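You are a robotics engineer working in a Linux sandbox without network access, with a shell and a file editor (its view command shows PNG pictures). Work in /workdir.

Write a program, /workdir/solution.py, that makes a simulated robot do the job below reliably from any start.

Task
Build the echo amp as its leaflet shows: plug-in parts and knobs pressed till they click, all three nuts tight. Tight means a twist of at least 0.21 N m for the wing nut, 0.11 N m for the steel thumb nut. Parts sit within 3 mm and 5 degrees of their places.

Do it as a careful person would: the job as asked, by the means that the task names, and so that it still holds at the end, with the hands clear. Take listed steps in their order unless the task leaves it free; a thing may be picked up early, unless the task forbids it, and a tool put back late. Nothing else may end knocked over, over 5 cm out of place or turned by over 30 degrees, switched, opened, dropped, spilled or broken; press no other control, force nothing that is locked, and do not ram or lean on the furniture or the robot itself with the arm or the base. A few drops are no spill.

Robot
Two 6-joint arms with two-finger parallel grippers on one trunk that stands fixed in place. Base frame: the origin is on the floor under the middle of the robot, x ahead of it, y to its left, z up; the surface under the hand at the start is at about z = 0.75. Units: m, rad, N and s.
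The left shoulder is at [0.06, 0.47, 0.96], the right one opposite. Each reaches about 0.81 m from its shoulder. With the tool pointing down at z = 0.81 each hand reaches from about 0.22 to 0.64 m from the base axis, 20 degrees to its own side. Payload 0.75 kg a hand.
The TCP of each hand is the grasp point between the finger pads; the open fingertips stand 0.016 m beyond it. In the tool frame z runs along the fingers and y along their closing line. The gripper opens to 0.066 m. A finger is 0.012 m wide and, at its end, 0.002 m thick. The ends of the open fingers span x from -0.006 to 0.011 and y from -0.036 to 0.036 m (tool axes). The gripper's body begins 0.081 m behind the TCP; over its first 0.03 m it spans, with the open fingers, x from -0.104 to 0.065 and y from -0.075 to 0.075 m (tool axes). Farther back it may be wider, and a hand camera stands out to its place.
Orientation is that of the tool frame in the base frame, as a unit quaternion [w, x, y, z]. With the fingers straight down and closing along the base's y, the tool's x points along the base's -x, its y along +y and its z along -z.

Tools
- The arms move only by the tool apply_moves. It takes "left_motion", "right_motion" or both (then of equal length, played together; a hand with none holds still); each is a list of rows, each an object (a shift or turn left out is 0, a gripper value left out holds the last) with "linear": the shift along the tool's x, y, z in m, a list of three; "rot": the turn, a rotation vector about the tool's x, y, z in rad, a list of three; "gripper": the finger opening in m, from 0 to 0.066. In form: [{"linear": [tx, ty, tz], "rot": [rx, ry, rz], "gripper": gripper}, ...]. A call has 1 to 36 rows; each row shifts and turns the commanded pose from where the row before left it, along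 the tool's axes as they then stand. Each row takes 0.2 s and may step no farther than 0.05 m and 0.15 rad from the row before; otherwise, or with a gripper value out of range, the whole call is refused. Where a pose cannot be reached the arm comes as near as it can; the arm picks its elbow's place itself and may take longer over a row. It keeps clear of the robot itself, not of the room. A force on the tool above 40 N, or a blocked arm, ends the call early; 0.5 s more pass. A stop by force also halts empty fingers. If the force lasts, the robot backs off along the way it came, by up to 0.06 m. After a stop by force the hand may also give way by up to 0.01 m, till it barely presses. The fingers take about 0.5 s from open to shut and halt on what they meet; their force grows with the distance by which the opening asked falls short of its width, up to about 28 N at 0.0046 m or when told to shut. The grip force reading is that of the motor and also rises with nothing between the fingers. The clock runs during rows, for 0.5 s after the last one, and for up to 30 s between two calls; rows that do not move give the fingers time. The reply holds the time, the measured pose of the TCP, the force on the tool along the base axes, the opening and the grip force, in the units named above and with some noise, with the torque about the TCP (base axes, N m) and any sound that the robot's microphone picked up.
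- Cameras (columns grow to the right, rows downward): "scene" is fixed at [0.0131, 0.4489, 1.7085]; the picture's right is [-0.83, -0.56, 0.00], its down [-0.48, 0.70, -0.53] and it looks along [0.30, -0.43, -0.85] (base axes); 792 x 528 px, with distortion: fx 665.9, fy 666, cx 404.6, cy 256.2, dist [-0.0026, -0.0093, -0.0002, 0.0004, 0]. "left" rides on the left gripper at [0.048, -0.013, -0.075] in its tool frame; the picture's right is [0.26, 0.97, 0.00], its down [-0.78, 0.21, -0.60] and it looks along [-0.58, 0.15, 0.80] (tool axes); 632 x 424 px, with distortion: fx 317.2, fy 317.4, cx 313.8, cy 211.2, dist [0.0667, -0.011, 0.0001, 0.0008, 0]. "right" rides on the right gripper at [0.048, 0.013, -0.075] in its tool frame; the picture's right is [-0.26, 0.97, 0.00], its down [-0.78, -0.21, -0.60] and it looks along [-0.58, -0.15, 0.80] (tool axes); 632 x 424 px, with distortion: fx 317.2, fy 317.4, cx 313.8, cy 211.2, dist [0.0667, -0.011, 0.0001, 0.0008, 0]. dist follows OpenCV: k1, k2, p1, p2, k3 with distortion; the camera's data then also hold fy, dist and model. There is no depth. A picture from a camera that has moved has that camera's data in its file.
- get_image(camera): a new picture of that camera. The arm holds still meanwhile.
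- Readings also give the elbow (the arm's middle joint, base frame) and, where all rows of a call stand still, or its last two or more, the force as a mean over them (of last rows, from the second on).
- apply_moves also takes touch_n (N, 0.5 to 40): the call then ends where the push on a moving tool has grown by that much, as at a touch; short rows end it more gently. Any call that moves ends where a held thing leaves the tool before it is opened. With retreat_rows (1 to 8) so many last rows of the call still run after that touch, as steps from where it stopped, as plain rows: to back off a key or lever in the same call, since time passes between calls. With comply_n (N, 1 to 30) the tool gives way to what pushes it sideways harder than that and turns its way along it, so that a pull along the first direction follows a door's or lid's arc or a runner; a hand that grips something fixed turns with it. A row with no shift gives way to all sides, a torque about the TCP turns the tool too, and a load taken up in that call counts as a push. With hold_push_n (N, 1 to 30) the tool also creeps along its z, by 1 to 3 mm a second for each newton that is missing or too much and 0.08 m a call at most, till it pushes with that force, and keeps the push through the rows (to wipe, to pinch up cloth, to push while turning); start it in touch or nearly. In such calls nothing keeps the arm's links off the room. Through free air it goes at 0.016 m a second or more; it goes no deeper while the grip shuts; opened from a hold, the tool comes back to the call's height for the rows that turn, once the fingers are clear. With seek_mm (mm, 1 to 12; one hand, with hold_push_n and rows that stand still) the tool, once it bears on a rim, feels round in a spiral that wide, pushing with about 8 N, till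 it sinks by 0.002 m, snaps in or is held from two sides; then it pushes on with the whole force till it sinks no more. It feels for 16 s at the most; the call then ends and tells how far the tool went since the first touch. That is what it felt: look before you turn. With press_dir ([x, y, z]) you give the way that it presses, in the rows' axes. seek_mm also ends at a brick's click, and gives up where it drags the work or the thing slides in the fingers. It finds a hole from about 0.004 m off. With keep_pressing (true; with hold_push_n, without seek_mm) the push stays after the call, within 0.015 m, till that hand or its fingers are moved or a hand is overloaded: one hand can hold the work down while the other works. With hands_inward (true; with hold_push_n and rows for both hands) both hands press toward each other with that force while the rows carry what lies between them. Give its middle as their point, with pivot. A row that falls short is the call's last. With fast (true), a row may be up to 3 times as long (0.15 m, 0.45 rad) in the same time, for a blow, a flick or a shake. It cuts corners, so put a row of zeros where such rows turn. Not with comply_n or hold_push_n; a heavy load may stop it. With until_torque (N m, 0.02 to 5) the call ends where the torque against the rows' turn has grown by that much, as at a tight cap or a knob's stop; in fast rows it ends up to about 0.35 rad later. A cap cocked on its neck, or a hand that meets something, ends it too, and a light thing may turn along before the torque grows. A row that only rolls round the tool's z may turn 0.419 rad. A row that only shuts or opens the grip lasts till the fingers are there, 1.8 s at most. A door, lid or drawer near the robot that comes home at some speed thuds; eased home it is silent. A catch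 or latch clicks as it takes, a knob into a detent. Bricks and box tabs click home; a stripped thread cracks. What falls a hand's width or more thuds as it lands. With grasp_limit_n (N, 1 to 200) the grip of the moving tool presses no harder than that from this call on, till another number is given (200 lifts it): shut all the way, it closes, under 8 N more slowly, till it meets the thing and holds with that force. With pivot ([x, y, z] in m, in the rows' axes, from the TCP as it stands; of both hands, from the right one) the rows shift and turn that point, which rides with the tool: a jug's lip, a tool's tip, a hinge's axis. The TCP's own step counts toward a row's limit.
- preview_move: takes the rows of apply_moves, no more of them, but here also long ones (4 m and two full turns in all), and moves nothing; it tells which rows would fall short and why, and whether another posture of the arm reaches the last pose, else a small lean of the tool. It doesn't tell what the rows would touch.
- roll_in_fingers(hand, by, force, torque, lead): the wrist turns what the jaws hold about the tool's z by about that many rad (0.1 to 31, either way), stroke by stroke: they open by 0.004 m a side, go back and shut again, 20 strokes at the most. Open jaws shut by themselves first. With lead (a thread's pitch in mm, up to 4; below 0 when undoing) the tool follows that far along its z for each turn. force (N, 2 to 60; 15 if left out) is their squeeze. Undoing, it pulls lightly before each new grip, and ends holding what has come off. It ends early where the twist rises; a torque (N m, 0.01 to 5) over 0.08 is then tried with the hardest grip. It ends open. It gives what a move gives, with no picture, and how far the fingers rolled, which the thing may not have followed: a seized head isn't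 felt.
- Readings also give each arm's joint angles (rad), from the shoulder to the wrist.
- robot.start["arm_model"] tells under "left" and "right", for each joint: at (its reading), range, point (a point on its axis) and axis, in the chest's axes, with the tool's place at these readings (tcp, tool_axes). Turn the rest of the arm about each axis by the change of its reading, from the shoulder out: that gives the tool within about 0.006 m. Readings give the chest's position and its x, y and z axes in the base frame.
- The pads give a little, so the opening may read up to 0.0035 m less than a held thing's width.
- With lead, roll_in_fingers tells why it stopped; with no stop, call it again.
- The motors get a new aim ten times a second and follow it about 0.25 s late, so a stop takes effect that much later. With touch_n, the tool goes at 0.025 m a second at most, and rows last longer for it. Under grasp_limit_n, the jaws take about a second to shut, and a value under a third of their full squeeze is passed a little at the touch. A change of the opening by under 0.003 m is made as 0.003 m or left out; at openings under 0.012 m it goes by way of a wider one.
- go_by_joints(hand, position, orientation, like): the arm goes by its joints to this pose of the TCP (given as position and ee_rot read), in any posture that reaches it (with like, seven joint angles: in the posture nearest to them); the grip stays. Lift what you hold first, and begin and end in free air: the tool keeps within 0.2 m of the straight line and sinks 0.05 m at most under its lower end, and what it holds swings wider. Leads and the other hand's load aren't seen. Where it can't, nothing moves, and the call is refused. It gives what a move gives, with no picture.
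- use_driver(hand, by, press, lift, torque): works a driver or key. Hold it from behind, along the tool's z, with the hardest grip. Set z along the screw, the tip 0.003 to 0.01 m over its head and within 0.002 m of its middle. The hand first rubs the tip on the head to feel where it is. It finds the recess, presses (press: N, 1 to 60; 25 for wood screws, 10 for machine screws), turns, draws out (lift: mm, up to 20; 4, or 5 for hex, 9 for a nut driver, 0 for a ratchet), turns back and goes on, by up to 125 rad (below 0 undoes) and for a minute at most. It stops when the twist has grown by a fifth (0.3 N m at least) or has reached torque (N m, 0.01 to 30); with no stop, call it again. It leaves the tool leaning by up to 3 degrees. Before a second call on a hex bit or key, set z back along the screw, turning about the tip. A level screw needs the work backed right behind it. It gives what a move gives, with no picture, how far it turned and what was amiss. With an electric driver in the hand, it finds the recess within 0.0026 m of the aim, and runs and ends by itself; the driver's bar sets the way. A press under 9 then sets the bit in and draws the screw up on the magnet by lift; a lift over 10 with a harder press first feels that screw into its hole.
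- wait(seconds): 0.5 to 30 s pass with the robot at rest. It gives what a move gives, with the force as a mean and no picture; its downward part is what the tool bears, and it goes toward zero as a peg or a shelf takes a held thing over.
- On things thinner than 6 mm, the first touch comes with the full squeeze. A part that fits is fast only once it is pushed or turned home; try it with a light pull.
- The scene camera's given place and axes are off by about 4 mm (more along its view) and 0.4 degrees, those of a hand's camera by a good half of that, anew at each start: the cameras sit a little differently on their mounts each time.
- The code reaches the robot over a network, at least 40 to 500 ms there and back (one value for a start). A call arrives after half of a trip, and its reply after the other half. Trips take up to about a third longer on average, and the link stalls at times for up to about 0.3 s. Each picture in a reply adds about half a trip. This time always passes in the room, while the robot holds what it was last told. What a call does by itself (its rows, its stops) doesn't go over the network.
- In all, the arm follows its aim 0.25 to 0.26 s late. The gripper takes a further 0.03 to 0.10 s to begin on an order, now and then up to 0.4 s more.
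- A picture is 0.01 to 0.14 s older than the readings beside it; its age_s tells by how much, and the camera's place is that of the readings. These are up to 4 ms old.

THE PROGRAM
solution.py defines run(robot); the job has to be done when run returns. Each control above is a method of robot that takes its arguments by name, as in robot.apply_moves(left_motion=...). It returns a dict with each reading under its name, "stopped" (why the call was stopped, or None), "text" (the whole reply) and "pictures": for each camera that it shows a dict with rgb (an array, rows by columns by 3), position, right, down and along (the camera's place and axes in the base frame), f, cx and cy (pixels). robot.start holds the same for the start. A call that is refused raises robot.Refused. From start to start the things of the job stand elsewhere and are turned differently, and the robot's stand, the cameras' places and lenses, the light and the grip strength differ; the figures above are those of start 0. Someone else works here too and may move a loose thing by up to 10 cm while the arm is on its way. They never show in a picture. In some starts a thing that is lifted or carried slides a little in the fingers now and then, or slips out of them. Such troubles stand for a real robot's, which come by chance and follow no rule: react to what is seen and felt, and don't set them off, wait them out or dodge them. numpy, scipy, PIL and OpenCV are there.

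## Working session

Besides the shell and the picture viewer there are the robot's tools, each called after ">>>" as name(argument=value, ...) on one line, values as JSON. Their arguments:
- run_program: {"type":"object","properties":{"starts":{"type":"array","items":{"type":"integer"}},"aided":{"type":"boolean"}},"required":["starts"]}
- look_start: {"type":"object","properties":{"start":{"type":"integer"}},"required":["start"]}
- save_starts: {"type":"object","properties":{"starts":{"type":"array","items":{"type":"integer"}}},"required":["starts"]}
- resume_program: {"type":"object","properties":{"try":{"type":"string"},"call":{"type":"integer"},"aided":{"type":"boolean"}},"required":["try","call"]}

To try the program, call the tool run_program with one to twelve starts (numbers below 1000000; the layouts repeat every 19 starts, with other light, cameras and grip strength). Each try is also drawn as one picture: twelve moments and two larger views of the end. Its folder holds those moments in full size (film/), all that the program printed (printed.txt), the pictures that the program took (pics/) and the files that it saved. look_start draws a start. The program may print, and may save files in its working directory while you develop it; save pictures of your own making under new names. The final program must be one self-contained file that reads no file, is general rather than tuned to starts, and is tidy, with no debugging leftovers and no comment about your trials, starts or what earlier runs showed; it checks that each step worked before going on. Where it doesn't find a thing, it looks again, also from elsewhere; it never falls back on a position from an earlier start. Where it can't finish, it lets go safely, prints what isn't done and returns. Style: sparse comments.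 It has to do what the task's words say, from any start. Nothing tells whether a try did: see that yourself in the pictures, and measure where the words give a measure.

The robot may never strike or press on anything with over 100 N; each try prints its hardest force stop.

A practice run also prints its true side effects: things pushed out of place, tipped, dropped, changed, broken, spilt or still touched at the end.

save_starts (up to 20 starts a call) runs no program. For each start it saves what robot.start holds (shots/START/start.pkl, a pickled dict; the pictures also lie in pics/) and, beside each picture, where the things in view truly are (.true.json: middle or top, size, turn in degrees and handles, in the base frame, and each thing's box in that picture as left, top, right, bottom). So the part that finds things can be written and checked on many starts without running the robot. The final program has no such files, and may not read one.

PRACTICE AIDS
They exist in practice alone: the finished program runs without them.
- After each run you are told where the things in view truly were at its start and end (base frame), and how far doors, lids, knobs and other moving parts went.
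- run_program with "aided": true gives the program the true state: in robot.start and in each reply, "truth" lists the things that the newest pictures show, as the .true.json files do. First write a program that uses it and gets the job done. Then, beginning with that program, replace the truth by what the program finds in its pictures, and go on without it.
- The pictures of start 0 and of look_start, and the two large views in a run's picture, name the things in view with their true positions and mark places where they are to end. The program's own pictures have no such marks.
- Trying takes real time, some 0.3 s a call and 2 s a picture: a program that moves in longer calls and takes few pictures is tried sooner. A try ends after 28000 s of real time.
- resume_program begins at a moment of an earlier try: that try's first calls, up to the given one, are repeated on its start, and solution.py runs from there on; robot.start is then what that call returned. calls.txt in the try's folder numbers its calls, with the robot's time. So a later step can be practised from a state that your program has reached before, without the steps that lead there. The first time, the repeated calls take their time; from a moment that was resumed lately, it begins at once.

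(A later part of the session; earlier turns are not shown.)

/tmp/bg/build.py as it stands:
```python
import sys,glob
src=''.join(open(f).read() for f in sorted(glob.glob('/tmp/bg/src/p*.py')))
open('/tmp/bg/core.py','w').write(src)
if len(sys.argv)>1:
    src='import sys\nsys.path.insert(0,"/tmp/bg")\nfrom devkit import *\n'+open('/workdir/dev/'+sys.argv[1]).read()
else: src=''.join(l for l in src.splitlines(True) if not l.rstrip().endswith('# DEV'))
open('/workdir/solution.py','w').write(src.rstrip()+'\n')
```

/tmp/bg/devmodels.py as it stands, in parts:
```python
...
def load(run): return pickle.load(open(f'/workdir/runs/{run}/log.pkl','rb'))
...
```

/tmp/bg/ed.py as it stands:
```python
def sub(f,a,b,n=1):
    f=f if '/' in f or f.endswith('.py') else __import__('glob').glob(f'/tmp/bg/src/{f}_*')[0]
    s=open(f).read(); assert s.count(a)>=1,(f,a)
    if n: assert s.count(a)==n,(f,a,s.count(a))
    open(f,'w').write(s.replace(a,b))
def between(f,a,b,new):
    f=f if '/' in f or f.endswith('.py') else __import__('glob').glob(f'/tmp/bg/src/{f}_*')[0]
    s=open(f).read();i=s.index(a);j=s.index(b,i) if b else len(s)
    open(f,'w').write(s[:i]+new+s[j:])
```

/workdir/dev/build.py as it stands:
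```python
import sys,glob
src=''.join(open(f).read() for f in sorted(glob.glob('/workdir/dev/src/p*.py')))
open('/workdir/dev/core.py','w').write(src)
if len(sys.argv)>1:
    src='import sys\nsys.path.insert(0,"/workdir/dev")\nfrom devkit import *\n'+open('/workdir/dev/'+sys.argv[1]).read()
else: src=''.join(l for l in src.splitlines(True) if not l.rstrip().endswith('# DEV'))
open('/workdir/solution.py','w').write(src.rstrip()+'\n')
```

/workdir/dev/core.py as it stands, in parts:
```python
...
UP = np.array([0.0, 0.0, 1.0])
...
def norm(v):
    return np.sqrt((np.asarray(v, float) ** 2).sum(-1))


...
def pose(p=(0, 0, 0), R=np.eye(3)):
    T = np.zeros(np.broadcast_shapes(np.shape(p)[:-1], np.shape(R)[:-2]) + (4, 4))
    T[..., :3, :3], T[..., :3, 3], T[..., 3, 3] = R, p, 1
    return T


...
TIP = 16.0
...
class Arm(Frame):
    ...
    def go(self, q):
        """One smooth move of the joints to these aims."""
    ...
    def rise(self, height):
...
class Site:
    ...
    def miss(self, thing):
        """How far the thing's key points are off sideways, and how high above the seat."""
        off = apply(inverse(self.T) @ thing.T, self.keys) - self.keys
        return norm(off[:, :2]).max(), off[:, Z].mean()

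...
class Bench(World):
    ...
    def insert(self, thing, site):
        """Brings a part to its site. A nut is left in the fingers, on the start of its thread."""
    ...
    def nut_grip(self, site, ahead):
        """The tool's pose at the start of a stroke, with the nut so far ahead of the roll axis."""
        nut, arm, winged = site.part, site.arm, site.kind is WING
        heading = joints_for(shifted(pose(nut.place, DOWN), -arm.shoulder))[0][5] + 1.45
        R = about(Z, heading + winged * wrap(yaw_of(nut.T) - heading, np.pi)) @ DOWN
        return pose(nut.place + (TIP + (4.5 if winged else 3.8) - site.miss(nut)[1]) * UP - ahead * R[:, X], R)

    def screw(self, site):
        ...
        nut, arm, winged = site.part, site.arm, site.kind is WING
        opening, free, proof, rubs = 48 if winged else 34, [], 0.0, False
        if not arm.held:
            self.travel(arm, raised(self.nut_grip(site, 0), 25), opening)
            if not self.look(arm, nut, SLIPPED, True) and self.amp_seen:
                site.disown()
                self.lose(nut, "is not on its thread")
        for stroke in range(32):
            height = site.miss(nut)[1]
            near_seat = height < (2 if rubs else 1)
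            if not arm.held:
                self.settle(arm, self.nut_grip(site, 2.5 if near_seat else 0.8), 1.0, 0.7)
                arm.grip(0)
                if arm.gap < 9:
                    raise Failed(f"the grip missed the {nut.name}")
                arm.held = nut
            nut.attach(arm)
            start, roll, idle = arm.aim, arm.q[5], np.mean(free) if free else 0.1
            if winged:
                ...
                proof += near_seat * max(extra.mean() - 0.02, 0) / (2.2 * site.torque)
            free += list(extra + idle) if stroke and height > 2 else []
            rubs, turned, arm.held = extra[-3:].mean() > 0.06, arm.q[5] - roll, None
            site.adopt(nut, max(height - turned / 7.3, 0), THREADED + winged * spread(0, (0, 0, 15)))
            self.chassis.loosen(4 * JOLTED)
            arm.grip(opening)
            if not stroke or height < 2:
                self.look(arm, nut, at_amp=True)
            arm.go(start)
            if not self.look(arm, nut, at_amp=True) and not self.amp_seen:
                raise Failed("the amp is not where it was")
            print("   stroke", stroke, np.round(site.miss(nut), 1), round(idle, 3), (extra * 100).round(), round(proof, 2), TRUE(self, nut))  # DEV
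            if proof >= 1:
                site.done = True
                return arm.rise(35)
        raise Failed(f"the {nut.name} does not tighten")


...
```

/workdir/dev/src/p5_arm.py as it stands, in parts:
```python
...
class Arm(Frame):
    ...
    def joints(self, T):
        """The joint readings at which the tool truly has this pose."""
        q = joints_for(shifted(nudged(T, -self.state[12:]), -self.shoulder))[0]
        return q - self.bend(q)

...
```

View /tmp/a.png

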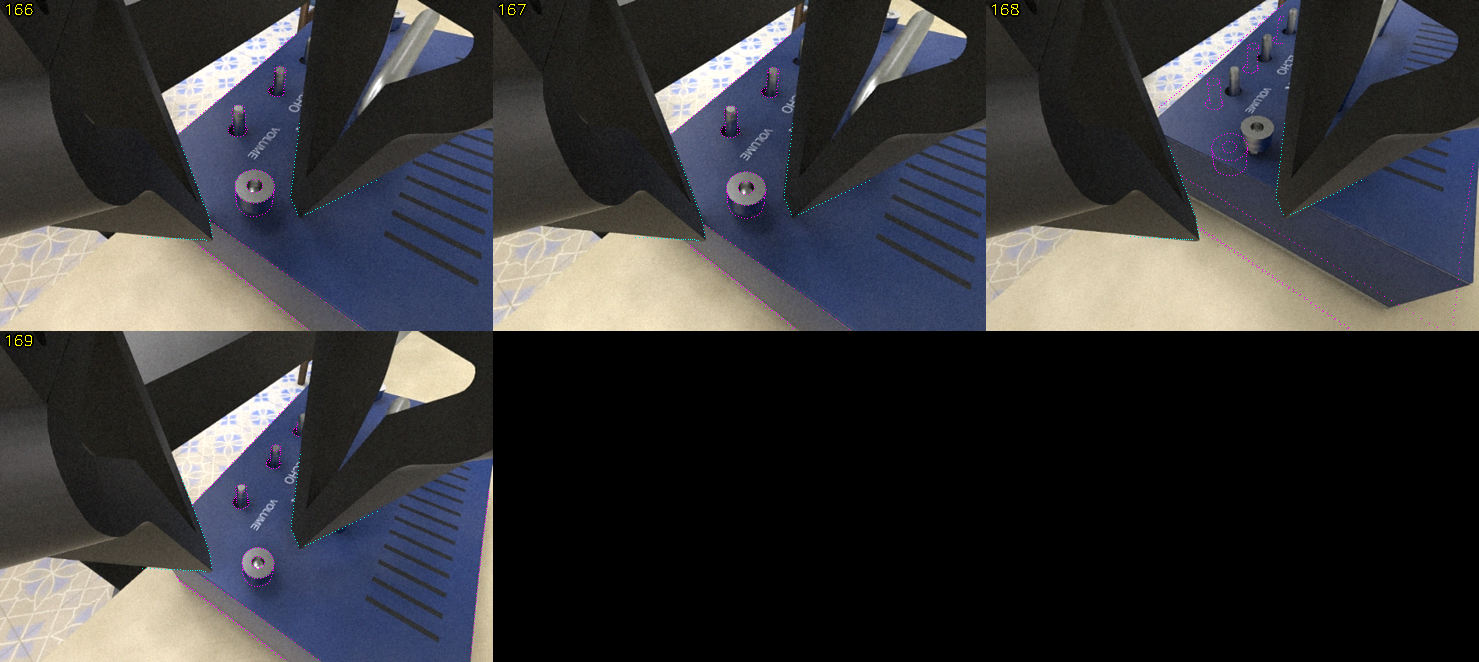

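```bash
cd /workdir/dev; cat src/p5_arm.py; cat > /tmp/q.py <<'E'
import sys;sys.path.insert(0,'/workdir/dev')
from devkit import *
f=open('/workdir/runs/065_start210/joints.log','rb');L=[]
while 1:
    try: L.append(pickle.load(f))
    except EOFError: break
for r in L:
    if 2185<r['t']<2216: print(r['hand'][0],r['control'][:2],r['t'],r['T'][:3,3].round(1),r['q'].round(2),((r['aim']-r['q'])*1e3).round(),r['F'],round(r['gap'],1),r['stop'])
E
python3 /tmp/q.py
```

```text
# ---------------------------------------------------------------- the arms

UPPER_ARM = np.array([59.55, 0.0, 300.0])
FOREARM, HAND_LENGTH = 300.0, 199.7
LOWEST = np.array([-3.0, -1.7, 0.0, -3.0, 0.1, -3.0])
HIGHEST = np.array([3.0, 1.2, 3.05, 3.0, 2.17, 3.0])
STRETCH = norm(UPPER_ARM) + FOREARM
WOBBLE = spread(0.25, 0.06)
HOP = 12.0
SWAY = 0.02
# A joint trails its aim by the sag, and by the friction band against its motion.
SAG = np.array([0, -18, -8, 0, 0, 0]) * 1e-3
BAND = np.array([2.5, 14, 9, 5, 5, 4]) * 1e-3
STIFFNESS = np.array([43, 265, 106, 10.4, 37, 10.4]) * 1e3


def chain(q):
    """Tool poses from the shoulder for joint angles (..., 6), with the joints' points and axes."""
    waist = about(Z, q[..., 0])
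    fore = waist @ about(Y, q[..., 1] + q[..., 2])
    rolled = fore @ about(Z, q[..., 3])
    hand = rolled @ about(Y, q[..., 4]) @ about(Z, q[..., 5])
    elbow = waist @ about(Y, q[..., 1]) @ UPPER_ARM
    wrist = elbow + FOREARM * fore[..., Z]
    points = np.stack([0 * elbow, 0 * elbow, elbow, wrist, wrist, wrist], -2)
    axes = np.stack([waist[..., Z], waist[..., Y], waist[..., Y], fore[..., Z], rolled[..., Y], hand[..., Z]], -2)
    return pose(wrist + HAND_LENGTH * hand[..., Z], hand), points, axes


def joints_for(T):
    """Joint angles for tool poses from the shoulder, and the reach to spare (below 0: out of reach)."""
    wrist = T[..., :3, 3] - HAND_LENGTH * T[..., :3, Z]
    upper, bend = norm(UPPER_ARM), np.arctan2(UPPER_ARM[X], UPPER_ARM[Z])
    elbow = np.arccos(np.clip((norm(wrist) ** 2 - upper ** 2 - FOREARM ** 2) / (2 * upper * FOREARM), -1, 1))
    waist = np.arctan2(wrist[..., Y], wrist[..., X])
    shoulder = np.arctan2(norm(wrist[..., :2]), wrist[..., Z]) - bend
    shoulder = shoulder - np.arctan2(FOREARM * np.sin(elbow), upper + FOREARM * np.cos(elbow))
    M = np.swapaxes(about(Z, waist) @ about(Y, shoulder + elbow + bend), -1, -2) @ T[..., :3, :3]
    q = np.stack([waist, shoulder, elbow + bend, np.arctan2(M[..., 1, 2], M[..., 0, 2]),
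                  np.arccos(np.clip(M[..., 2, 2], -1, 1)), np.arctan2(M[..., 2, 1], -M[..., 2, 0])], -1)
    return q, np.minimum(STRETCH - norm(wrist), 200 * np.minimum(q - LOWEST, HIGHEST - q).min(-1))


def camera_pose(picture):
    u, _, vt = np.linalg.svd(np.array([picture[k] for k in ("right", "down", "along")], float).T)
    return pose(1000 * np.array(picture["position"], float), u @ vt)


class Arm(Frame):
    """An arm as the frame of its tool. Its state: joint offsets, joint sag and what those leave unexplained."""

    def __init__(self, robot, kalman, name):
        self.robot, self.kalman, self.name, self.parent = robot, kalman, name, None
        start = robot.start
        model, chest = start["arm_model"][name], 1000 * np.array(start["chest position"])
        self.shoulder = 1000 * np.array(model["point"][1]) + chest.round()
        self.signs = np.array([-1, 1, 1, -1, 1, -1]) if name == "left" else np.ones(6)
        self.state = np.zeros(18)
        sag = np.array([0, 0.08, 0.2, 0.5, 0.5, 0]) * DEG
        self.slot = kalman.add(self, block_diag(np.eye(6) * (1.5 * DEG) ** 2, np.diag(sag ** 2), WOBBLE))
        self.held, self.hold, self.load, self.opening, self.heard, self.parked = None, None, 0.0, 66.0, "", False
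        self.read, self.q, self.lead, self.offset, self.gain = None, None, np.zeros(6), np.zeros(6), None
        self.take_in(start)
        self.read = pose(1000 * np.array(model["tcp"]) + chest.round(), Rotation.from_matrix(
            np.array(model["tool_axes"]).T).as_matrix())
        self.mount = inverse(self.read) @ camera_pose(start["pictures"][name])
        self.aim = self.exact_joints()
        self.camera = Frame(kalman, self, self.mount, spread(2.5, 0.25))
        self.refresh()

    def take_in(self, reply):
        w, x, y, z = reply[f"{self.name}_ee_rot"]
        self.reply = reply
        self.q = np.array(reply[f"{self.name}_joint angles"])[[0, 1, 3, 4, 5, 6]] * self.signs
        self.gap = 1000 * reply[f"{self.name}_finger_gap"]
        self.force = np.array(reply[f"{self.name}_contact_force"])
        self.moved_to(pose(1000 * np.array(reply[f"{self.name}_position"]), Rotation.from_quat([x, y, z, w]).as_matrix()))

    def moved_to(self, read):
        if self.read is not None:
            step = twist_between(self.read, read)
            self.forget(norm(step[:3]) / 150 + norm(step[3:]) / 1.5)
        self.read = read
        self.refresh()

    def forget(self, amount):
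        kept, last = np.exp(-amount), slice(self.slot.stop - 6, self.slot.stop)
        self.state[12:] *= kept
        self.kalman.cov[last] *= kept
        self.kalman.cov[:, last] *= kept
        self.kalman.cov[last, last] += (1 - kept ** 2) * WOBBLE

    def torques(self, q):
        T, points, axes = chain(q)
        masses = [(points[2], 9, 2), (points[3], 6, 3), (apply(T, (-20, 0, -85)), 6, 6), (T[:3, 3], self.load, 6)]
        return sum(weight / 1000 * (axes * np.cross(at - points, -UP)).sum(1) * (np.arange(6) < carriers)
                   for at, weight, carriers in masses)

    def bend(self, q):
        return self.state[:6] + self.state[6:12] * self.torques(q)

    def twists(self, q):
        T, points, axes = chain(q)
        return np.c_[np.cross(axes, T[:3, 3] - points), axes].T

    def refresh(self):
        unread = inverse(chain(self.q)[0]) @ shifted(self.read, -self.shoulder)
        self.local = nudged(shifted(chain(self.q + self.bend(self.q))[0] @ unread, self.shoulder), self.state[12:])

    def jacobian(self):
        J, twists = np.zeros((6, len(self.kalman.cov))), self.twists(self.q + self.bend(self.q))
        J[:, self.slot] = np.c_[twists, twists * self.torques(self.q), np.eye(6)]
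        return J

    def correct(self, step):
        self.state += step
        self.refresh()

    def exact_joints(self):
        """The joint readings, made finer by the pose reading."""
        weight = np.r_[np.full(3, 1 / 0.04), np.full(3, 1 / 6e-4)]
        J = self.twists(self.q) * weight[:, None]
        miss = twist_between(shifted(chain(self.q)[0], self.shoulder), self.read) * weight
        return self.q + np.linalg.solve(J.T @ J + np.eye(6) / 3e-4 ** 2, J.T @ miss)

    def spare_reach(self, T):
        return joints_for(shifted(T, -self.shoulder))[1]

    def joints(self, T):
        """The joint readings at which the tool truly has this pose."""
        q = joints_for(shifted(nudged(T, -self.state[12:]), -self.shoulder))[0]
        return q - self.bend(q)

    def trail(self, motion):
        return SAG + BAND * np.tanh(motion / 0.006) + self.lean_on(self.load * UP, self.place)

    def listen(self, reply):
        self.heard += "".join(line for line in reply["text"].splitlines() if line.startswith("heard"))

    def call(self, control, **arguments):
        reply = getattr(self.robot, control)(**arguments)
        self.take_in(reply)
        self.listen(reply)
        if reply["stopped"] or "out of reach" in reply["text"]:
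            self.aim, self.lead = self.exact_joints(), np.zeros(6)
        if reply["stopped"]:
            raise (Overloaded if "force" in reply["stopped"] else Stopped)(reply["stopped"])

    def follow(self, path, opening=None):
        """Plays joint aims as rows; slowly with a load, and near full stretch, where friction reads as a large force."""
        aims, fastest = [self.aim], 0.8 if self.held else 1
        for q in path:
            fine = chain(np.linspace(aims[-1], q, 21))[0]
            shift, swing = norm(np.diff(fine[:, :3, 3], axis=0)), norm(np.diff(fine[:, :3, :3], axis=0)).max(1)
            length = max(20 * shift.max() / 46, 20 * swing.max() / 0.12, np.abs(q - aims[-1]).max() / 0.14)
            count = int(length / np.clip(min(q[2], aims[-1][2]) - 0.2, 0.45, fastest) ** 2) + 1
            aims += list(np.linspace(aims[-1], q, count + 1)[1:])
        poses = chain(np.array(aims))[0]
        steps = [inverse(a) @ b for a, b in zip(poses, poses[1:])]
        self.opening = self.opening if opening is None else opening
        rows = [{"linear": (s[:3, 3] / 1000).tolist(), "rot": turn_vector(s[:3, :3]).tolist(),
                 "gripper": float(self.opening) / 1000} for s in steps]
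        for k in range(0, len(rows), 36):
            self.aim = aims[min(k + 36, len(rows))]
            self.call("apply_moves", **{f"{self.name}_motion": rows[k:k + 36]})

    def pause(self):
        self.call("wait", seconds=0.5)

    def grip(self, opening):
        try:
            self.follow([self.aim], opening)
        except Stopped:
            self.follow([self.aim], opening)

    def line(self, A, B, pace=25.0):
        """Joint angles along a straight way from one true pose to another."""
        step = twist_between(A, B)
        count = int(max(norm(step[:3]) / pace, norm(step[3:]) / 0.1)) + 1
        return [self.joints(nudged(A, step * (k + 1) / count)) for k in range(count)]

    def go(self, q):
        """One smooth move of the joints to these aims."""
        T = shifted(chain(q)[0], self.shoulder)
        x, y, z, w = Rotation.from_matrix(T[:3, :3]).as_quat()
        before, self.aim = self.aim, q
        try:
            self.call("go_by_joints", hand=self.name, position=(T[:3, 3] / 1000).tolist(),
                      orientation=[w, x, y, z], like=np.insert(q * self.signs, 2, 0).tolist())
        except self.robot.Refused:
            self.aim = before
            self.follow([q, q])

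    def reach(self, T):
        q = self.joints(T)
        self.go(q + self.lead + self.trail(q - self.exact_joints()))

    def land(self, T):
        """Comes down to T from a hop in which all joints move. They trail alike each time, so it learns."""
        q = self.joints(T)
        J = (lever(T[:3, 3], apply(T, PINCH)) @ self.twists(q))[:3]
        sway = np.r_[1, -np.linalg.solve(J[:, 1:4], J[:, 0]), 0, 2.5]
        size = self.held.shape.radius if self.held else 1
        up = self.joints(raised(T, HOP)) + SWAY * sway * min(1, 3.2 / np.abs(sway).max(), 80 / size)
        self.go(up + self.lead + self.trail(up - q))
        self.offset = self.lead + self.trail(q - up)
        self.go(q + self.offset)
        self.lead = np.clip(self.lead + 0.5 * np.clip(q - self.exact_joints(), -0.006, 0.006), -0.012, 0.012)

    def sink(self, depth):
        """Goes on straight down after a landing."""
        q = self.aim - self.offset
        self.go(joints_for(raised(chain(q)[0], -depth))[0] + self.offset)

    def lean_on(self, force, point):
        """Leads the joints so that the tool, where it stands, bears on this point with this force."""
        wrench = np.r_[force, np.cross(point - self.place, force)]
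        return self.twists(self.q).T @ wrench / STIFFNESS

    def relax(self):
        self.go(self.exact_joints() + SAG)

    def rise(self, height):
        start, short = self.T, 0.0
        for _ in range(int(height / 40) + 4):
            if self.place[Z] > start[Z, 3] + height - 3:
                return
            part = min(height, self.place[Z] - start[Z, 3] + 40)
            self.reach(raised(start, part + short))
            short = np.clip(short + start[Z, 3] + part - self.place[Z], 0, 15)

    def twist(self, angle, pace, limit=np.inf):
        """Rolls in steps, by this angle or up to a torque. The joint is a spring: its lag tells the torque at each step."""
        start, turned, torques = self.aim, 0.0, [0.0]
        angle = min(angle, HIGHEST[5] - start[5])
        while turned < angle and torques[-1] < limit:
            turned = min(turned + (pace if torques[-1] < 0.7 * limit else 0.13), angle)
            self.go(start + turned * np.eye(6)[5])
            torques.append((self.aim - self.exact_joints())[5] * STIFFNESS[5] / 1000)
        return np.array(torques[1:])

    def picture(self):
        reply = self.robot.get_image(camera=self.name)
        picture = reply["pictures"][self.name]
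        self.listen(reply)
        self.moved_to(camera_pose(picture) @ inverse(self.mount))
        return picture


r go 2185.1 [311.8 -15.3 828.5] [ 1.07  0.73  1.25 -0.01  1.13 -0.61] [-1. -8. -1.  0.  2.  7.] [1.6 2.5 4. ] 12.6 None
r go 2186.4 [312.1 -15.4 828.5] [ 1.07  0.73  1.25 -0.01  1.13 -0.16] [-0. -8. -1.  0.  2.  9.] [0.9 2.5 3.2] 12.6 None
r go 2187.7 [312.6 -15.5 828.7] [ 1.07  0.73  1.25 -0.01  1.13  0.29] [ 1. -8. -1.  0.  2.  7.] [1.2 1.3 3.6] 12.6 None
r go 2189.0 [312.8 -15.9 828.5] [ 1.07  0.73  1.25 -0.01  1.13  0.74] [ 1. -8. -1.  1.  2.  8.] [2.3 4.2 4.4] 12.6 None
r go 2190.3 [312.8 -16.3 828. ] [ 1.07  0.73  1.25 -0.01  1.14  1.19] [ 2. -9. -1.  1.  1.  6.] [-1.2 -2.5  2.3] 12.6 None
r go 2191.6 [312.6 -16.6 828. ] [ 1.07  0.73  1.25 -0.01  1.14  1.63] [ 2. -9. -1.  1. -2.  7.] [-3.1 -4.7  2.4] 12.6 None
r ap 2192.7 [312.6 -16.7 827.8] [ 1.07  0.73  1.25 -0.01  1.14  1.64] [ 2. -9. -1.  1. -2.  5.] [-0.3 -2.8  2.6] 33.6 None
r go 2196.0 [312.2 -17.9 827.1] [ 1.07  0.73  1.25 -0.01  1.14 -1.5 ] [ 1. -9. -4.  2. -4.  1.] [-2.  -6.   2.2] 33.9 None
r go 2197.5 [310.4 -15.8 841.1] [ 1.1   0.71  1.24 -0.06  1.17 -1.44] [  0. -37. -14.  -4.   3.   0.] [ 0.2 -0.6 -5.8] 33.6 None
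r go 2198.6 [312.2 -15.6 830.3] [ 1.07  0.73  1.24 -0.01  1.15 -1.5 ] [ -2. -10.   8.   5. -11.   0.] [1.2 2.4 5. ] 33.6 None
r ap 2199.8 [311.9 -16.5 827.3] [ 1.07  0.73  1.25 -0.01  1.14 -1.5 ] [ -1. -11.  -2.   3.   1.   0.] [3.7 8.  4.9] 12.9 None
r go 2201.1 [311.7 -16.6 827.3] [ 1.07  0.73  1.25 -0.    1.14 -1.06] [ -0. -10.  -2.   1.   1.   4.] [ 2.1 -1.   3.7] 12.9 None
r go 2202.4 [311.6 -16.6 827.2] [ 1.07  0.73  1.25 -0.    1.14 -0.61] [  0. -11.  -2.  -1.   1.   6.] [-2.  -4.6 -0.3] 12.9 None
r go 2203.7 [311.4 -16.6 827.1] [ 1.07  0.73  1.25 -0.    1.14 -0.15] [ -1. -11.  -2.   1.   1.   1.] [-2.7 -3.2  2.1] 12.9 None
r go 2205.0 [311.3 -16.6 827.1] [ 1.07  0.73  1.25 -0.    1.14  0.29] [  0. -11.  -2.  -2.   1.  10.] [-2.9 -4.5  1.3] 12.9 None
r go 2206.3 [311.2 -16.4 827. ] [ 1.07  0.73  1.25 -0.    1.14  0.74] [ -0. -11.  -2.  -2.   1.   5.] [-2.8 -4.   1.5] 12.9 None
r go 2207.6 [311.2 -16.3 827. ] [ 1.07  0.73  1.25 -0.    1.14  1.19] [ -0. -11.  -2.  -2.   1.   7.] [-3.3 -5.2  0.7] 12.9 None
r go 2208.8 [311.2 -16.1 826.8] [ 1.07  0.73  1.25 -0.    1.13  1.63] [ -0. -11.  -3.  -2.   3.  11.] [-2.6 -5.1  0.9] 12.9 None
r ap 2210.1 [311.  -16.9 826.9] [ 1.07  0.73  1.25 -0.    1.14  1.63] [  0. -11.  -3.  -2.  -1.   5.] [-2.3 -5.   2.6] 33.9 None
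r go 2213.3 [326.5 -29.3 825.5] [ 1.04  0.73  1.26 -0.02  1.14 -1.49] [ 32. -10. -10.  15.  -6. -11.] [ 1.6 -5.2  2.3] 33.0 None
r wa 2215.2 [326.4 -29.4 825.3] [ 1.04  0.73  1.26 -0.02  1.14 -1.49] [ 32. -10.  -9.  15.  -6.  -9.] [ 1.5 -5.8  2.2] 33.3 None
```

```bash
cd /workdir/dev; cat > t49.py <<'E'
# stroke heights of thumb nuts: t49.py run
from devkit import *
for d in sorted(glob.glob(f'/workdir/runs/{sys.argv[1]}*')):
    f=open(d+'/joints.log','rb');L=[]
    while 1:
        try: L.append(pickle.load(f))
        except EOFError: break
    rows={}
    for i in range(2,len(L)-10):
        r=L[i]
        if r['control']=='apply_moves' and 11<r['gap']<14 and L[i-1]['gap']>30 and 822<r['T'][2,3]<836:
            j=next(j for j in range(i+1,len(L)) if L[j]['control']=='apply_moves')
            k=next((k for k in range(j+1,min(j+5,len(L))) if L[k]['q'][5]<L[j]['q'][5]-1),None)
            if k is None: continue
            rows.setdefault((r['hand'][0],round(r['T'][1,3]/80)),[]).append([L[i-1]['T'][2,3]-827,r['T'][2,3]-827,L[j]['T'][2,3]-827,L[k]['T'][2,3]-827,norm((L[k]['T']-L[j]['T'])[:2,3]),r['T'][0,3]])
    for k,v in rows.items(): v=np.array(v);print(d[-8:],k[0],len(v),'x',round(v[0,5]),'mean',v[:,:5].mean(0).round(1),'min',v[:,:4].min(0).round(1),'maxshift',v[:,4].max().round(1))
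E
python3 t49.py 065; python3 t49.py 064 | head -12
```

```text
start210 l 14 x 302 mean [3.2 2.5 2.  1.5 1.4] min [2.8 2.1 1.5 1. ] maxshift 1.9
start210 r 16 x 312 mean [ 3.3  1.8  0.5 -0.8 15.5] min [ 2.7  0.3 -0.2 -2.7] maxshift 35.7
start211 l 14 x 306 mean [4.1 3.3 2.4 1.7 0.8] min [3.5 2.6 1.9 1.4] maxshift 1.4
start211 r 14 x 316 mean [3.6 2.7 2.2 0.8 2.1] min [3.1 1.9 1.5 0. ] maxshift 4.7
start212 l 14 x 336 mean [4.2 3.5 2.8 1.5 1.5] min [3.8 2.9 2.2 0.9] maxshift 3.2
start212 r 15 x 348 mean [4.3 3.4 2.6 1.1 1.4] min [3.7 1.8 1.5 0.6] maxshift 2.8
start213 l 15 x 302 mean [4.7 3.9 2.6 1.6 1.3] min [4.  3.3 1.9 0.9] maxshift 2.0
start213 r 14 x 307 mean [4.9 4.2 3.7 2.7 1.1] min [4.6 3.6 2.9 1.5] maxshift 3.0
start214 l 13 x 290 mean [3.7 2.8 1.9 1.4 0.8] min [3.5 1.9 1.5 0.9] maxshift 1.6
start214 r 15 x 300 mean [4.  3.1 2.3 1.1 1.5] min [ 3.6  1.8  0.9 -0.5] maxshift 3.6
start215 l 14 x 358 mean [4.1 3.2 2.4 1.1 1.1] min [3.7 2.5 1.7 0.7] maxshift 1.8
start215 r 13 x 349 mean [3.9 3.  2.2 1.2 1.4] min [3.6 2.3 1.4 0.9] maxshift 4.2
start216 l 11 x 355 mean [3.5 2.6 1.9 0.7 1.3] min [3.  2.2 1.4 0.1] maxshift 1.6
start216 l 3 x 353 mean [3.1 2.4 1.5 0.5 1. ] min [2.9 1.9 1.3 0.3] maxshift 1.5
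start216 r 16 x 356 mean [3.5 2.4 1.3 0.2 5.3] min [ 3.   0.8  0.2 -1.7] maxshift 31.7
start217 l 15 x 296 mean [3.7 2.8 1.8 0.9 1.3] min [3.1 1.7 0.8 0.2] maxshift 2.6
start217 r 14 x 318 mean [3.8 2.8 1.9 0.7 1.9] min [3.4 1.1 0.5 0.2] maxshift 3.9
start218 l 14 x 293 mean [3.6 2.9 1.9 1.5 1.1] min [3.3 2.4 1.3 1.2] maxshift 4.2
start218 r 16 x 313 mean [3.8 2.7 1.5 0.4 6. ] min [ 3.1  0.9  0.5 -1.1] maxshift 34.4
start226 l 15 x 324 mean [4.1 3.1 2.5 2.1 1. ] min [3.9 2.2 1.9 1.6] maxshift 1.7
start226 r 14 x 311 mean [4.3 3.1 2.  1.1 1.3] min [3.6 1.6 1.3 0.7] maxshift 3.4
start227 l 14 x 330 mean [3.5 2.6 2.2 1.6 1.1] min [3.1 2.  1.7 0.6] maxshift 1.8
start227 r 14 x 307 mean [ 3.7  2.3  0.8 -0.7  1.1] min [ 3.3  0.8 -0.9 -1. ] maxshift 1.7
start200 l 14 x 307 mean [3.1 2.4 2.  1.3 1.5] min [2.4 1.8 1.2 1.1] maxshift 4.0
start200 r 16 x 345 mean [3.6 2.4 1.4 0.5 5.2] min [ 3.   1.2  0.1 -1. ] maxshift 27.9
start201 l 14 x 307 mean [3.7 3.  2.5 1.8 0.4] min [3.1 2.6 1.9 1.3] maxshift 0.9
start201 r 15 x 322 mean [3.8 2.9 1.9 1.1 0.7] min [3.3 1.  0.7 0.7] maxshift 1.4
start202 l 15 x 330 mean [4.2 3.2 2.3 1.3 1. ] min [3.8 1.2 0.4 0.1] maxshift 2.2
start202 r 14 x 343 mean [3.9 2.5 1.5 0.6 1.8] min [3.4 1.5 0.8 0.3] maxshift 3.5
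start203 r 29 x 451 mean [4.1 2.8 2.2 1.1 1.8] min [ 3.   1.   0.3 -0.7] maxshift 4.8
start204 l 27 x 494 mean [3.7 2.8 2.2 1.5 2.5] min [2.7 1.9 1.5 0.8] maxshift 10.3
start205 r 18 x 343 mean [3.8 2.8 2.3 1.6 1. ] min [3.3 2.2 1.2 0.7] maxshift 2.0
start205 l 15 x 357 mean [3.9 2.8 1.6 0.3 1.3] min [ 3.4  0.6  0.  -0.3] maxshift 2.7
start209 l 15 x 300 mean [3.7 3.1 2.6 1.9 1.3] min [3.1 2.4 1.9 1.5] maxshift 3.7
start209 r 14 x 320 mean [3.7 2.8 2.2 1.3 1.9] min [3.2 2.1 1.3 0.8] maxshift 2.8
```

```bash
cd /workdir/dev; for d in ../runs/065_start{210,214,216,218,227} ../runs/064_start{200,203,205}; do echo $d; grep -E "stroke|=====.*(thumb|17)" $d/log.txt | awk '/===== 15/{f=1} f' | grep -B4 -E "===== (16|17)" | grep stroke | sed 's/ \+/ /g' | cut -c1-110; done
```

```text
../runs/065_start210
 stroke 11 [0.4 0.5] 0.076 [-3. 5. 3. 3. 4. 6. 6. 7.] 0.0 T z816.0 y-15
 stroke 12 [0.1 0.4] 0.076 [13. 15. 12. 7. 11. 5.] 0.35 T z816.0 y-45
 stroke 13 [0.2 0.2] 0.076 [ 9. 14. 14. 10. 10. 10.] 0.73 T z816.0 y-47
 stroke 14 [0.2 0.2] 0.076 [12. 14. 19. 4. 6. 11.] 1.12 T z816.0 y-49
 stroke 0 [0.5 4.8] 0.1 [-7. -1. -7. -2. 1. -5. -5.] 0.0 T z820.0 y119
 stroke 1 [0.3 4.8] 0.1 [-3. -6. -5. -2. -7. -9. -8.] 0.0 T z820.0 y-61
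 stroke 2 [0.2 4.7] 0.042 [3. 3. 5. 3. 4. 2. 3.] 0.0 T z820.0 y117
 stroke 9 [0.4 0.3] 0.084 [4. 4. 2. 0. 3. 1.] 0.01 T z816.0 y13
 stroke 10 [0.4 0.1] 0.084 [-2. 3. 1. 5. 11. 16.] 0.15 T z816.0 y-75
 stroke 11 [0.4 0. ] 0.084 [18. 13. 14. 6. 13. 15.] 0.61 T z816.0 y-78
 stroke 12 [0.4 0.2] 0.084 [22. 11. 14. 10. 13. 13.] 1.1 T z816.0 y-81
../runs/065_start214
 stroke 10 [0.3 1. ] 0.06 [-4. 3. 1. -4. -3. 2. -7.] 0.0 T z816.0 y83
 stroke 11 [0.3 0.8] 0.06 [-3. -3. -5. -2. -4. 3. 3.] 0.0 T z816.0 y-97
 stroke 12 [0.3 0.7] 0.06 [16. 15. 21. 21. 6. 19.] 0.59 T z816.0 y-118
 stroke 13 [0.3 0.6] 0.06 [20. 9. 8. 13. 16. 15.] 1.06 T z816.0 y-120
 stroke 12 [0.3 0.2] 0.094 [-4. -4. -1. 5. 1. 1.] 0.0 T z816.0 y54
 stroke 13 [0.3 0.1] 0.094 [-3. -7. 3. 8. 20. 9.] 0.12 T z816.0 y-22
 stroke 14 [0.3 0. ] 0.094 [12. 14. 22. 15. 18. 18.] 0.72 T z816.0 y-25
 stroke 15 [0.3 0.1] 0.094 [15. 13. 15. 6. 19. 14.] 1.21 T z816.0 y-27
../runs/065_start216
 stroke 11 [0.2 0.7] 0.077 [ 4. 1. 1. 2. 7. -6. 6. 2.] 0.0 T z816.0 y34
 stroke 12 [0.2 0.6] 0.077 [14. 12. 9. 15. 12. 10.] 0.4 T z816.0 y13
 stroke 13 [0.2 0.6] 0.077 [ 4. 15. 9. 7. 11. 12.] 0.71 T z816.0 y11
 stroke 14 [0.2 0.6] 0.077 [10. 14. 5. 10. 19. 10.] 1.1 T z816.0 y10
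 stroke 13 [0.3 0.2] 0.07 [ 4. 7. -2. 3. 5. 12.] 0.1 T z816.0 y-11
 stroke 14 [0.3 0.2] 0.07 [13. 14. 4. 10. 14. 12.] 0.47 T z816.0 y-18
 stroke 15 [0.3 0.1] 0.07 [ 5. 15. 2. 11. 10. 8.] 0.74 T z816.0 y-20
 stroke 16 [0.3 0.2] 0.07 [13. 10. 10. 15. 18. 10.] 1.18 T z816.0 y-22
../runs/065_start218
 stroke 11 [0.5 0.5] 0.055 [ 6. 0. 4. -2. 8. -4.] 0.0 T z816.0 y159
 stroke 12 [0.5 0.4] 0.055 [ 0. -0. 3. 1. 11. 22.] 0.17 T z816.0 y73
 stroke 13 [0.4 0.2] 0.055 [15. 6. 8. 11. 18. 24.] 0.66 T z816.0 y67
 stroke 14 [0.4 0.2] 0.055 [15. 20. 18. 26. 12. 17.] 1.32 T z816.0 y65
 stroke 13 [0.7 0.4] 0.08 [ 5. 4. 1. 1. -0. -5.] 0.0 T z816.0 y-61
 stroke 14 [0.7 0.2] 0.08 [ 2. -2. 5. 5. 13. 6.] 0.13 T z816.0 y-143
 stroke 15 [0.7 0.2] 0.08 [18. 23. 8. 10. 13. 7.] 0.59 T z816.0 y-151
 stroke 16 [0.7 0.1] 0.08 [13. 11. 17. 15. 20. 11.] 1.1 T z816.0 y-153
../runs/065_start227
 stroke 11 [0.1 0.7] 0.048 [-5. 10. -7. -6. 6. -3.] 0.0 T z816.0 y34
 stroke 12 [0.1 0.5] 0.048 [-3. 5. 0. 9. 16. 23.] 0.27 T z816.0 y-53
 stroke 13 [0.2 0.6] 0.048 [14. 16. 7. 24. 18. 16.] 0.85 T z816.0 y-58
 stroke 14 [0.2 0.5] 0.048 [11. 9. 12. 21. 13. 23.] 1.38 T z816.0 y-60
 stroke 12 [0.1 1. ] 0.065 [27.] 0.0 T z816.0 y138
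 stroke 13 [0.2 0.7] 0.065 [17. 10. 15. 20. 11. 13.] 0.52 T z816.0 y136
 stroke 14 [0.2 0.7] 0.065 [14. 13. 9. 21. 4. 15.] 0.96 T z816.0 y134
 stroke 15 [0.2 0.5] 0.065 [10. 15. 13. 12. 16. 17.] 1.43 T z816.0 y131
../runs/064_start200
 stroke 11 [0.2 0.6] 0.055 [-2. 8. 5. 3. 4. 2.] 0.06 T z816.0 y158
 stroke 12 [0.2 0.4] 0.055 [-1. 7. 3. 10. 10. 20.] 0.31 T z816.0 y73
 stroke 13 [0.2 0.4] 0.055 [15. 8. 9. 11. 12. 16.] 0.72 T z816.0 y70
 stroke 14 [0.2 0.4] 0.055 [17. 9. 15. 13. 5. 10.] 1.12 T z816.0 y67
 stroke 13 [0.3 0.1] 0.091 [-4. 5. -1. 4. 4. 9.] 0.04 T z816.0 y-55
 stroke 14 [0.3 0.1] 0.091 [17. 14. 5. 13. 8. 13.] 0.44 T z816.0 y-61
 stroke 15 [0.3 0.2] 0.091 [ 8. 13. 10. 11. 13. 11.] 0.81 T z816.0 y-63
 stroke 16 [0.3 0.2] 0.091 [ 8. 17. 4. 13. 18. 11.] 1.22 T z816.0 y-65
../runs/064_start203
 stroke 12 [0.9 0.7] 0.064 [ 5. 2. 1. -2. 14. 12.] 0.13 T z816.0 y-6
 stroke 13 [0.7 0.7] 0.064 [16. 3. 10. 10. 8. 11.] 0.46 T z816.0 y-10
 stroke 14 [0.7 0.6] 0.064 [13. 4. 13. 20. 5. 9.] 0.81 T z816.0 y-12
 stroke 15 [0.7 0.6] 0.064 [11. 12. 6. 17. 7. 13.] 1.18 T z816.0 y-14
 stroke 11 [0.5 0.6] 0.043 [-4. -1. -1. -1. -4. -2. 6.] 0.0 T z816.0 y106
 stroke 12 [0.5 0.5] 0.043 [13. 15. 18. 13. 7. 4.] 0.4 T z816.0 y86
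 stroke 13 [0.5 0.5] 0.043 [12. 9. 8. 10. 10. 13.] 0.74 T z816.0 y84
 stroke 14 [0.4 0.5] 0.043 [13. 21. 7. 17. 15. 12.] 1.25 T z816.0 y82
../runs/064_start205
 stroke 15 [0.1 0.4] 0.082 [-1. -4. -1. -6. -3. 17.] 0.0 T z816.0 y-114
 stroke 16 [0.1 0.2] 0.082 [15. 13. 22. 10. 16. 16.] 0.55 T z816.0 y-127
 stroke 17 [0.1 0.1] 0.082 [ 3. 7. 21. 5. 18. 18.] 0.97 T z816.0 y-130
 stroke 18 [0.1 0.2] 0.082 [13. 8. 21. 8. 14. 17.] 1.44 T z816.0 y-132
 stroke 12 [0.2 0.4] 0.075 [ 0. 3. -2. 5. -6. 2.] 0.0 T z816.0 y-58
 stroke 13 [0.2 0.3] 0.075 [-3. 5. 0. 15. 18. 7.] 0.2 T z816.0 y-136
 stroke 14 [0.2 0.2] 0.075 [10. 15. 15. 15. 15. 11.] 0.68 T z816.0 y-141
 stroke 15 [0.2 0.2] 0.075 [ 8. 13. 21. 6. 14. 7.] 1.07 T z816.0 y-142
```

```bash
cd /workdir/dev; cat > _p.py <<'E'
from ed import *
sub('p9','''        return pose(nut.place + (TIP + (4.5 if winged else 3.8) - site.miss(nut)[1]) * UP - ahead * R[:, X], R)
''','''        height = site.miss(nut)[1]
        return pose(nut.place + (TIP + (4.5 - height if winged else 3.8 - height / 2)) * UP - ahead * R[:, X], R)
''')
sub('p9','''            arm.go(start)
            if not self.look''','''            arm.rise(8)
            arm.go(np.r_[arm.aim[:5], start[5]])
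            if not self.look''')
sub('p9','''                return arm.rise(35)
''','''                return arm.rise(30)
''')
E
python3 _p.py && python3 build.py e16.py; cat e16.py
du -sh ../runs/* | sort -h | tail -3; ls -d ../runs/05[2-7]* | wc -l; cat t43.py | head -5
```

```text
def run(robot): drive(robot)
602M	../runs/052_start13
602M	../runs/058_start126
630M	../runs/051_start7
42
from devkit import *
L={}
for d in sorted(glob.glob('/workdir/runs/0[56]*_start*')):
    s=int(d.split('start')[1])
    if os.path.exists(d+'/s1_0.state') and int(d.split('/')[-1][:3])>=55: L[s%19]=os.path.basename(d)
```

```bash
cd /workdir/runs; rm -rf 0[0-4]*_start*/pics 05[0-7]_start*/pics 05[0-7]_start*/views 06[0-4]_start*/pics; df -h /workdir | tail -1
```

```text
/dev/vda        252G   26G   56G  32% /
```

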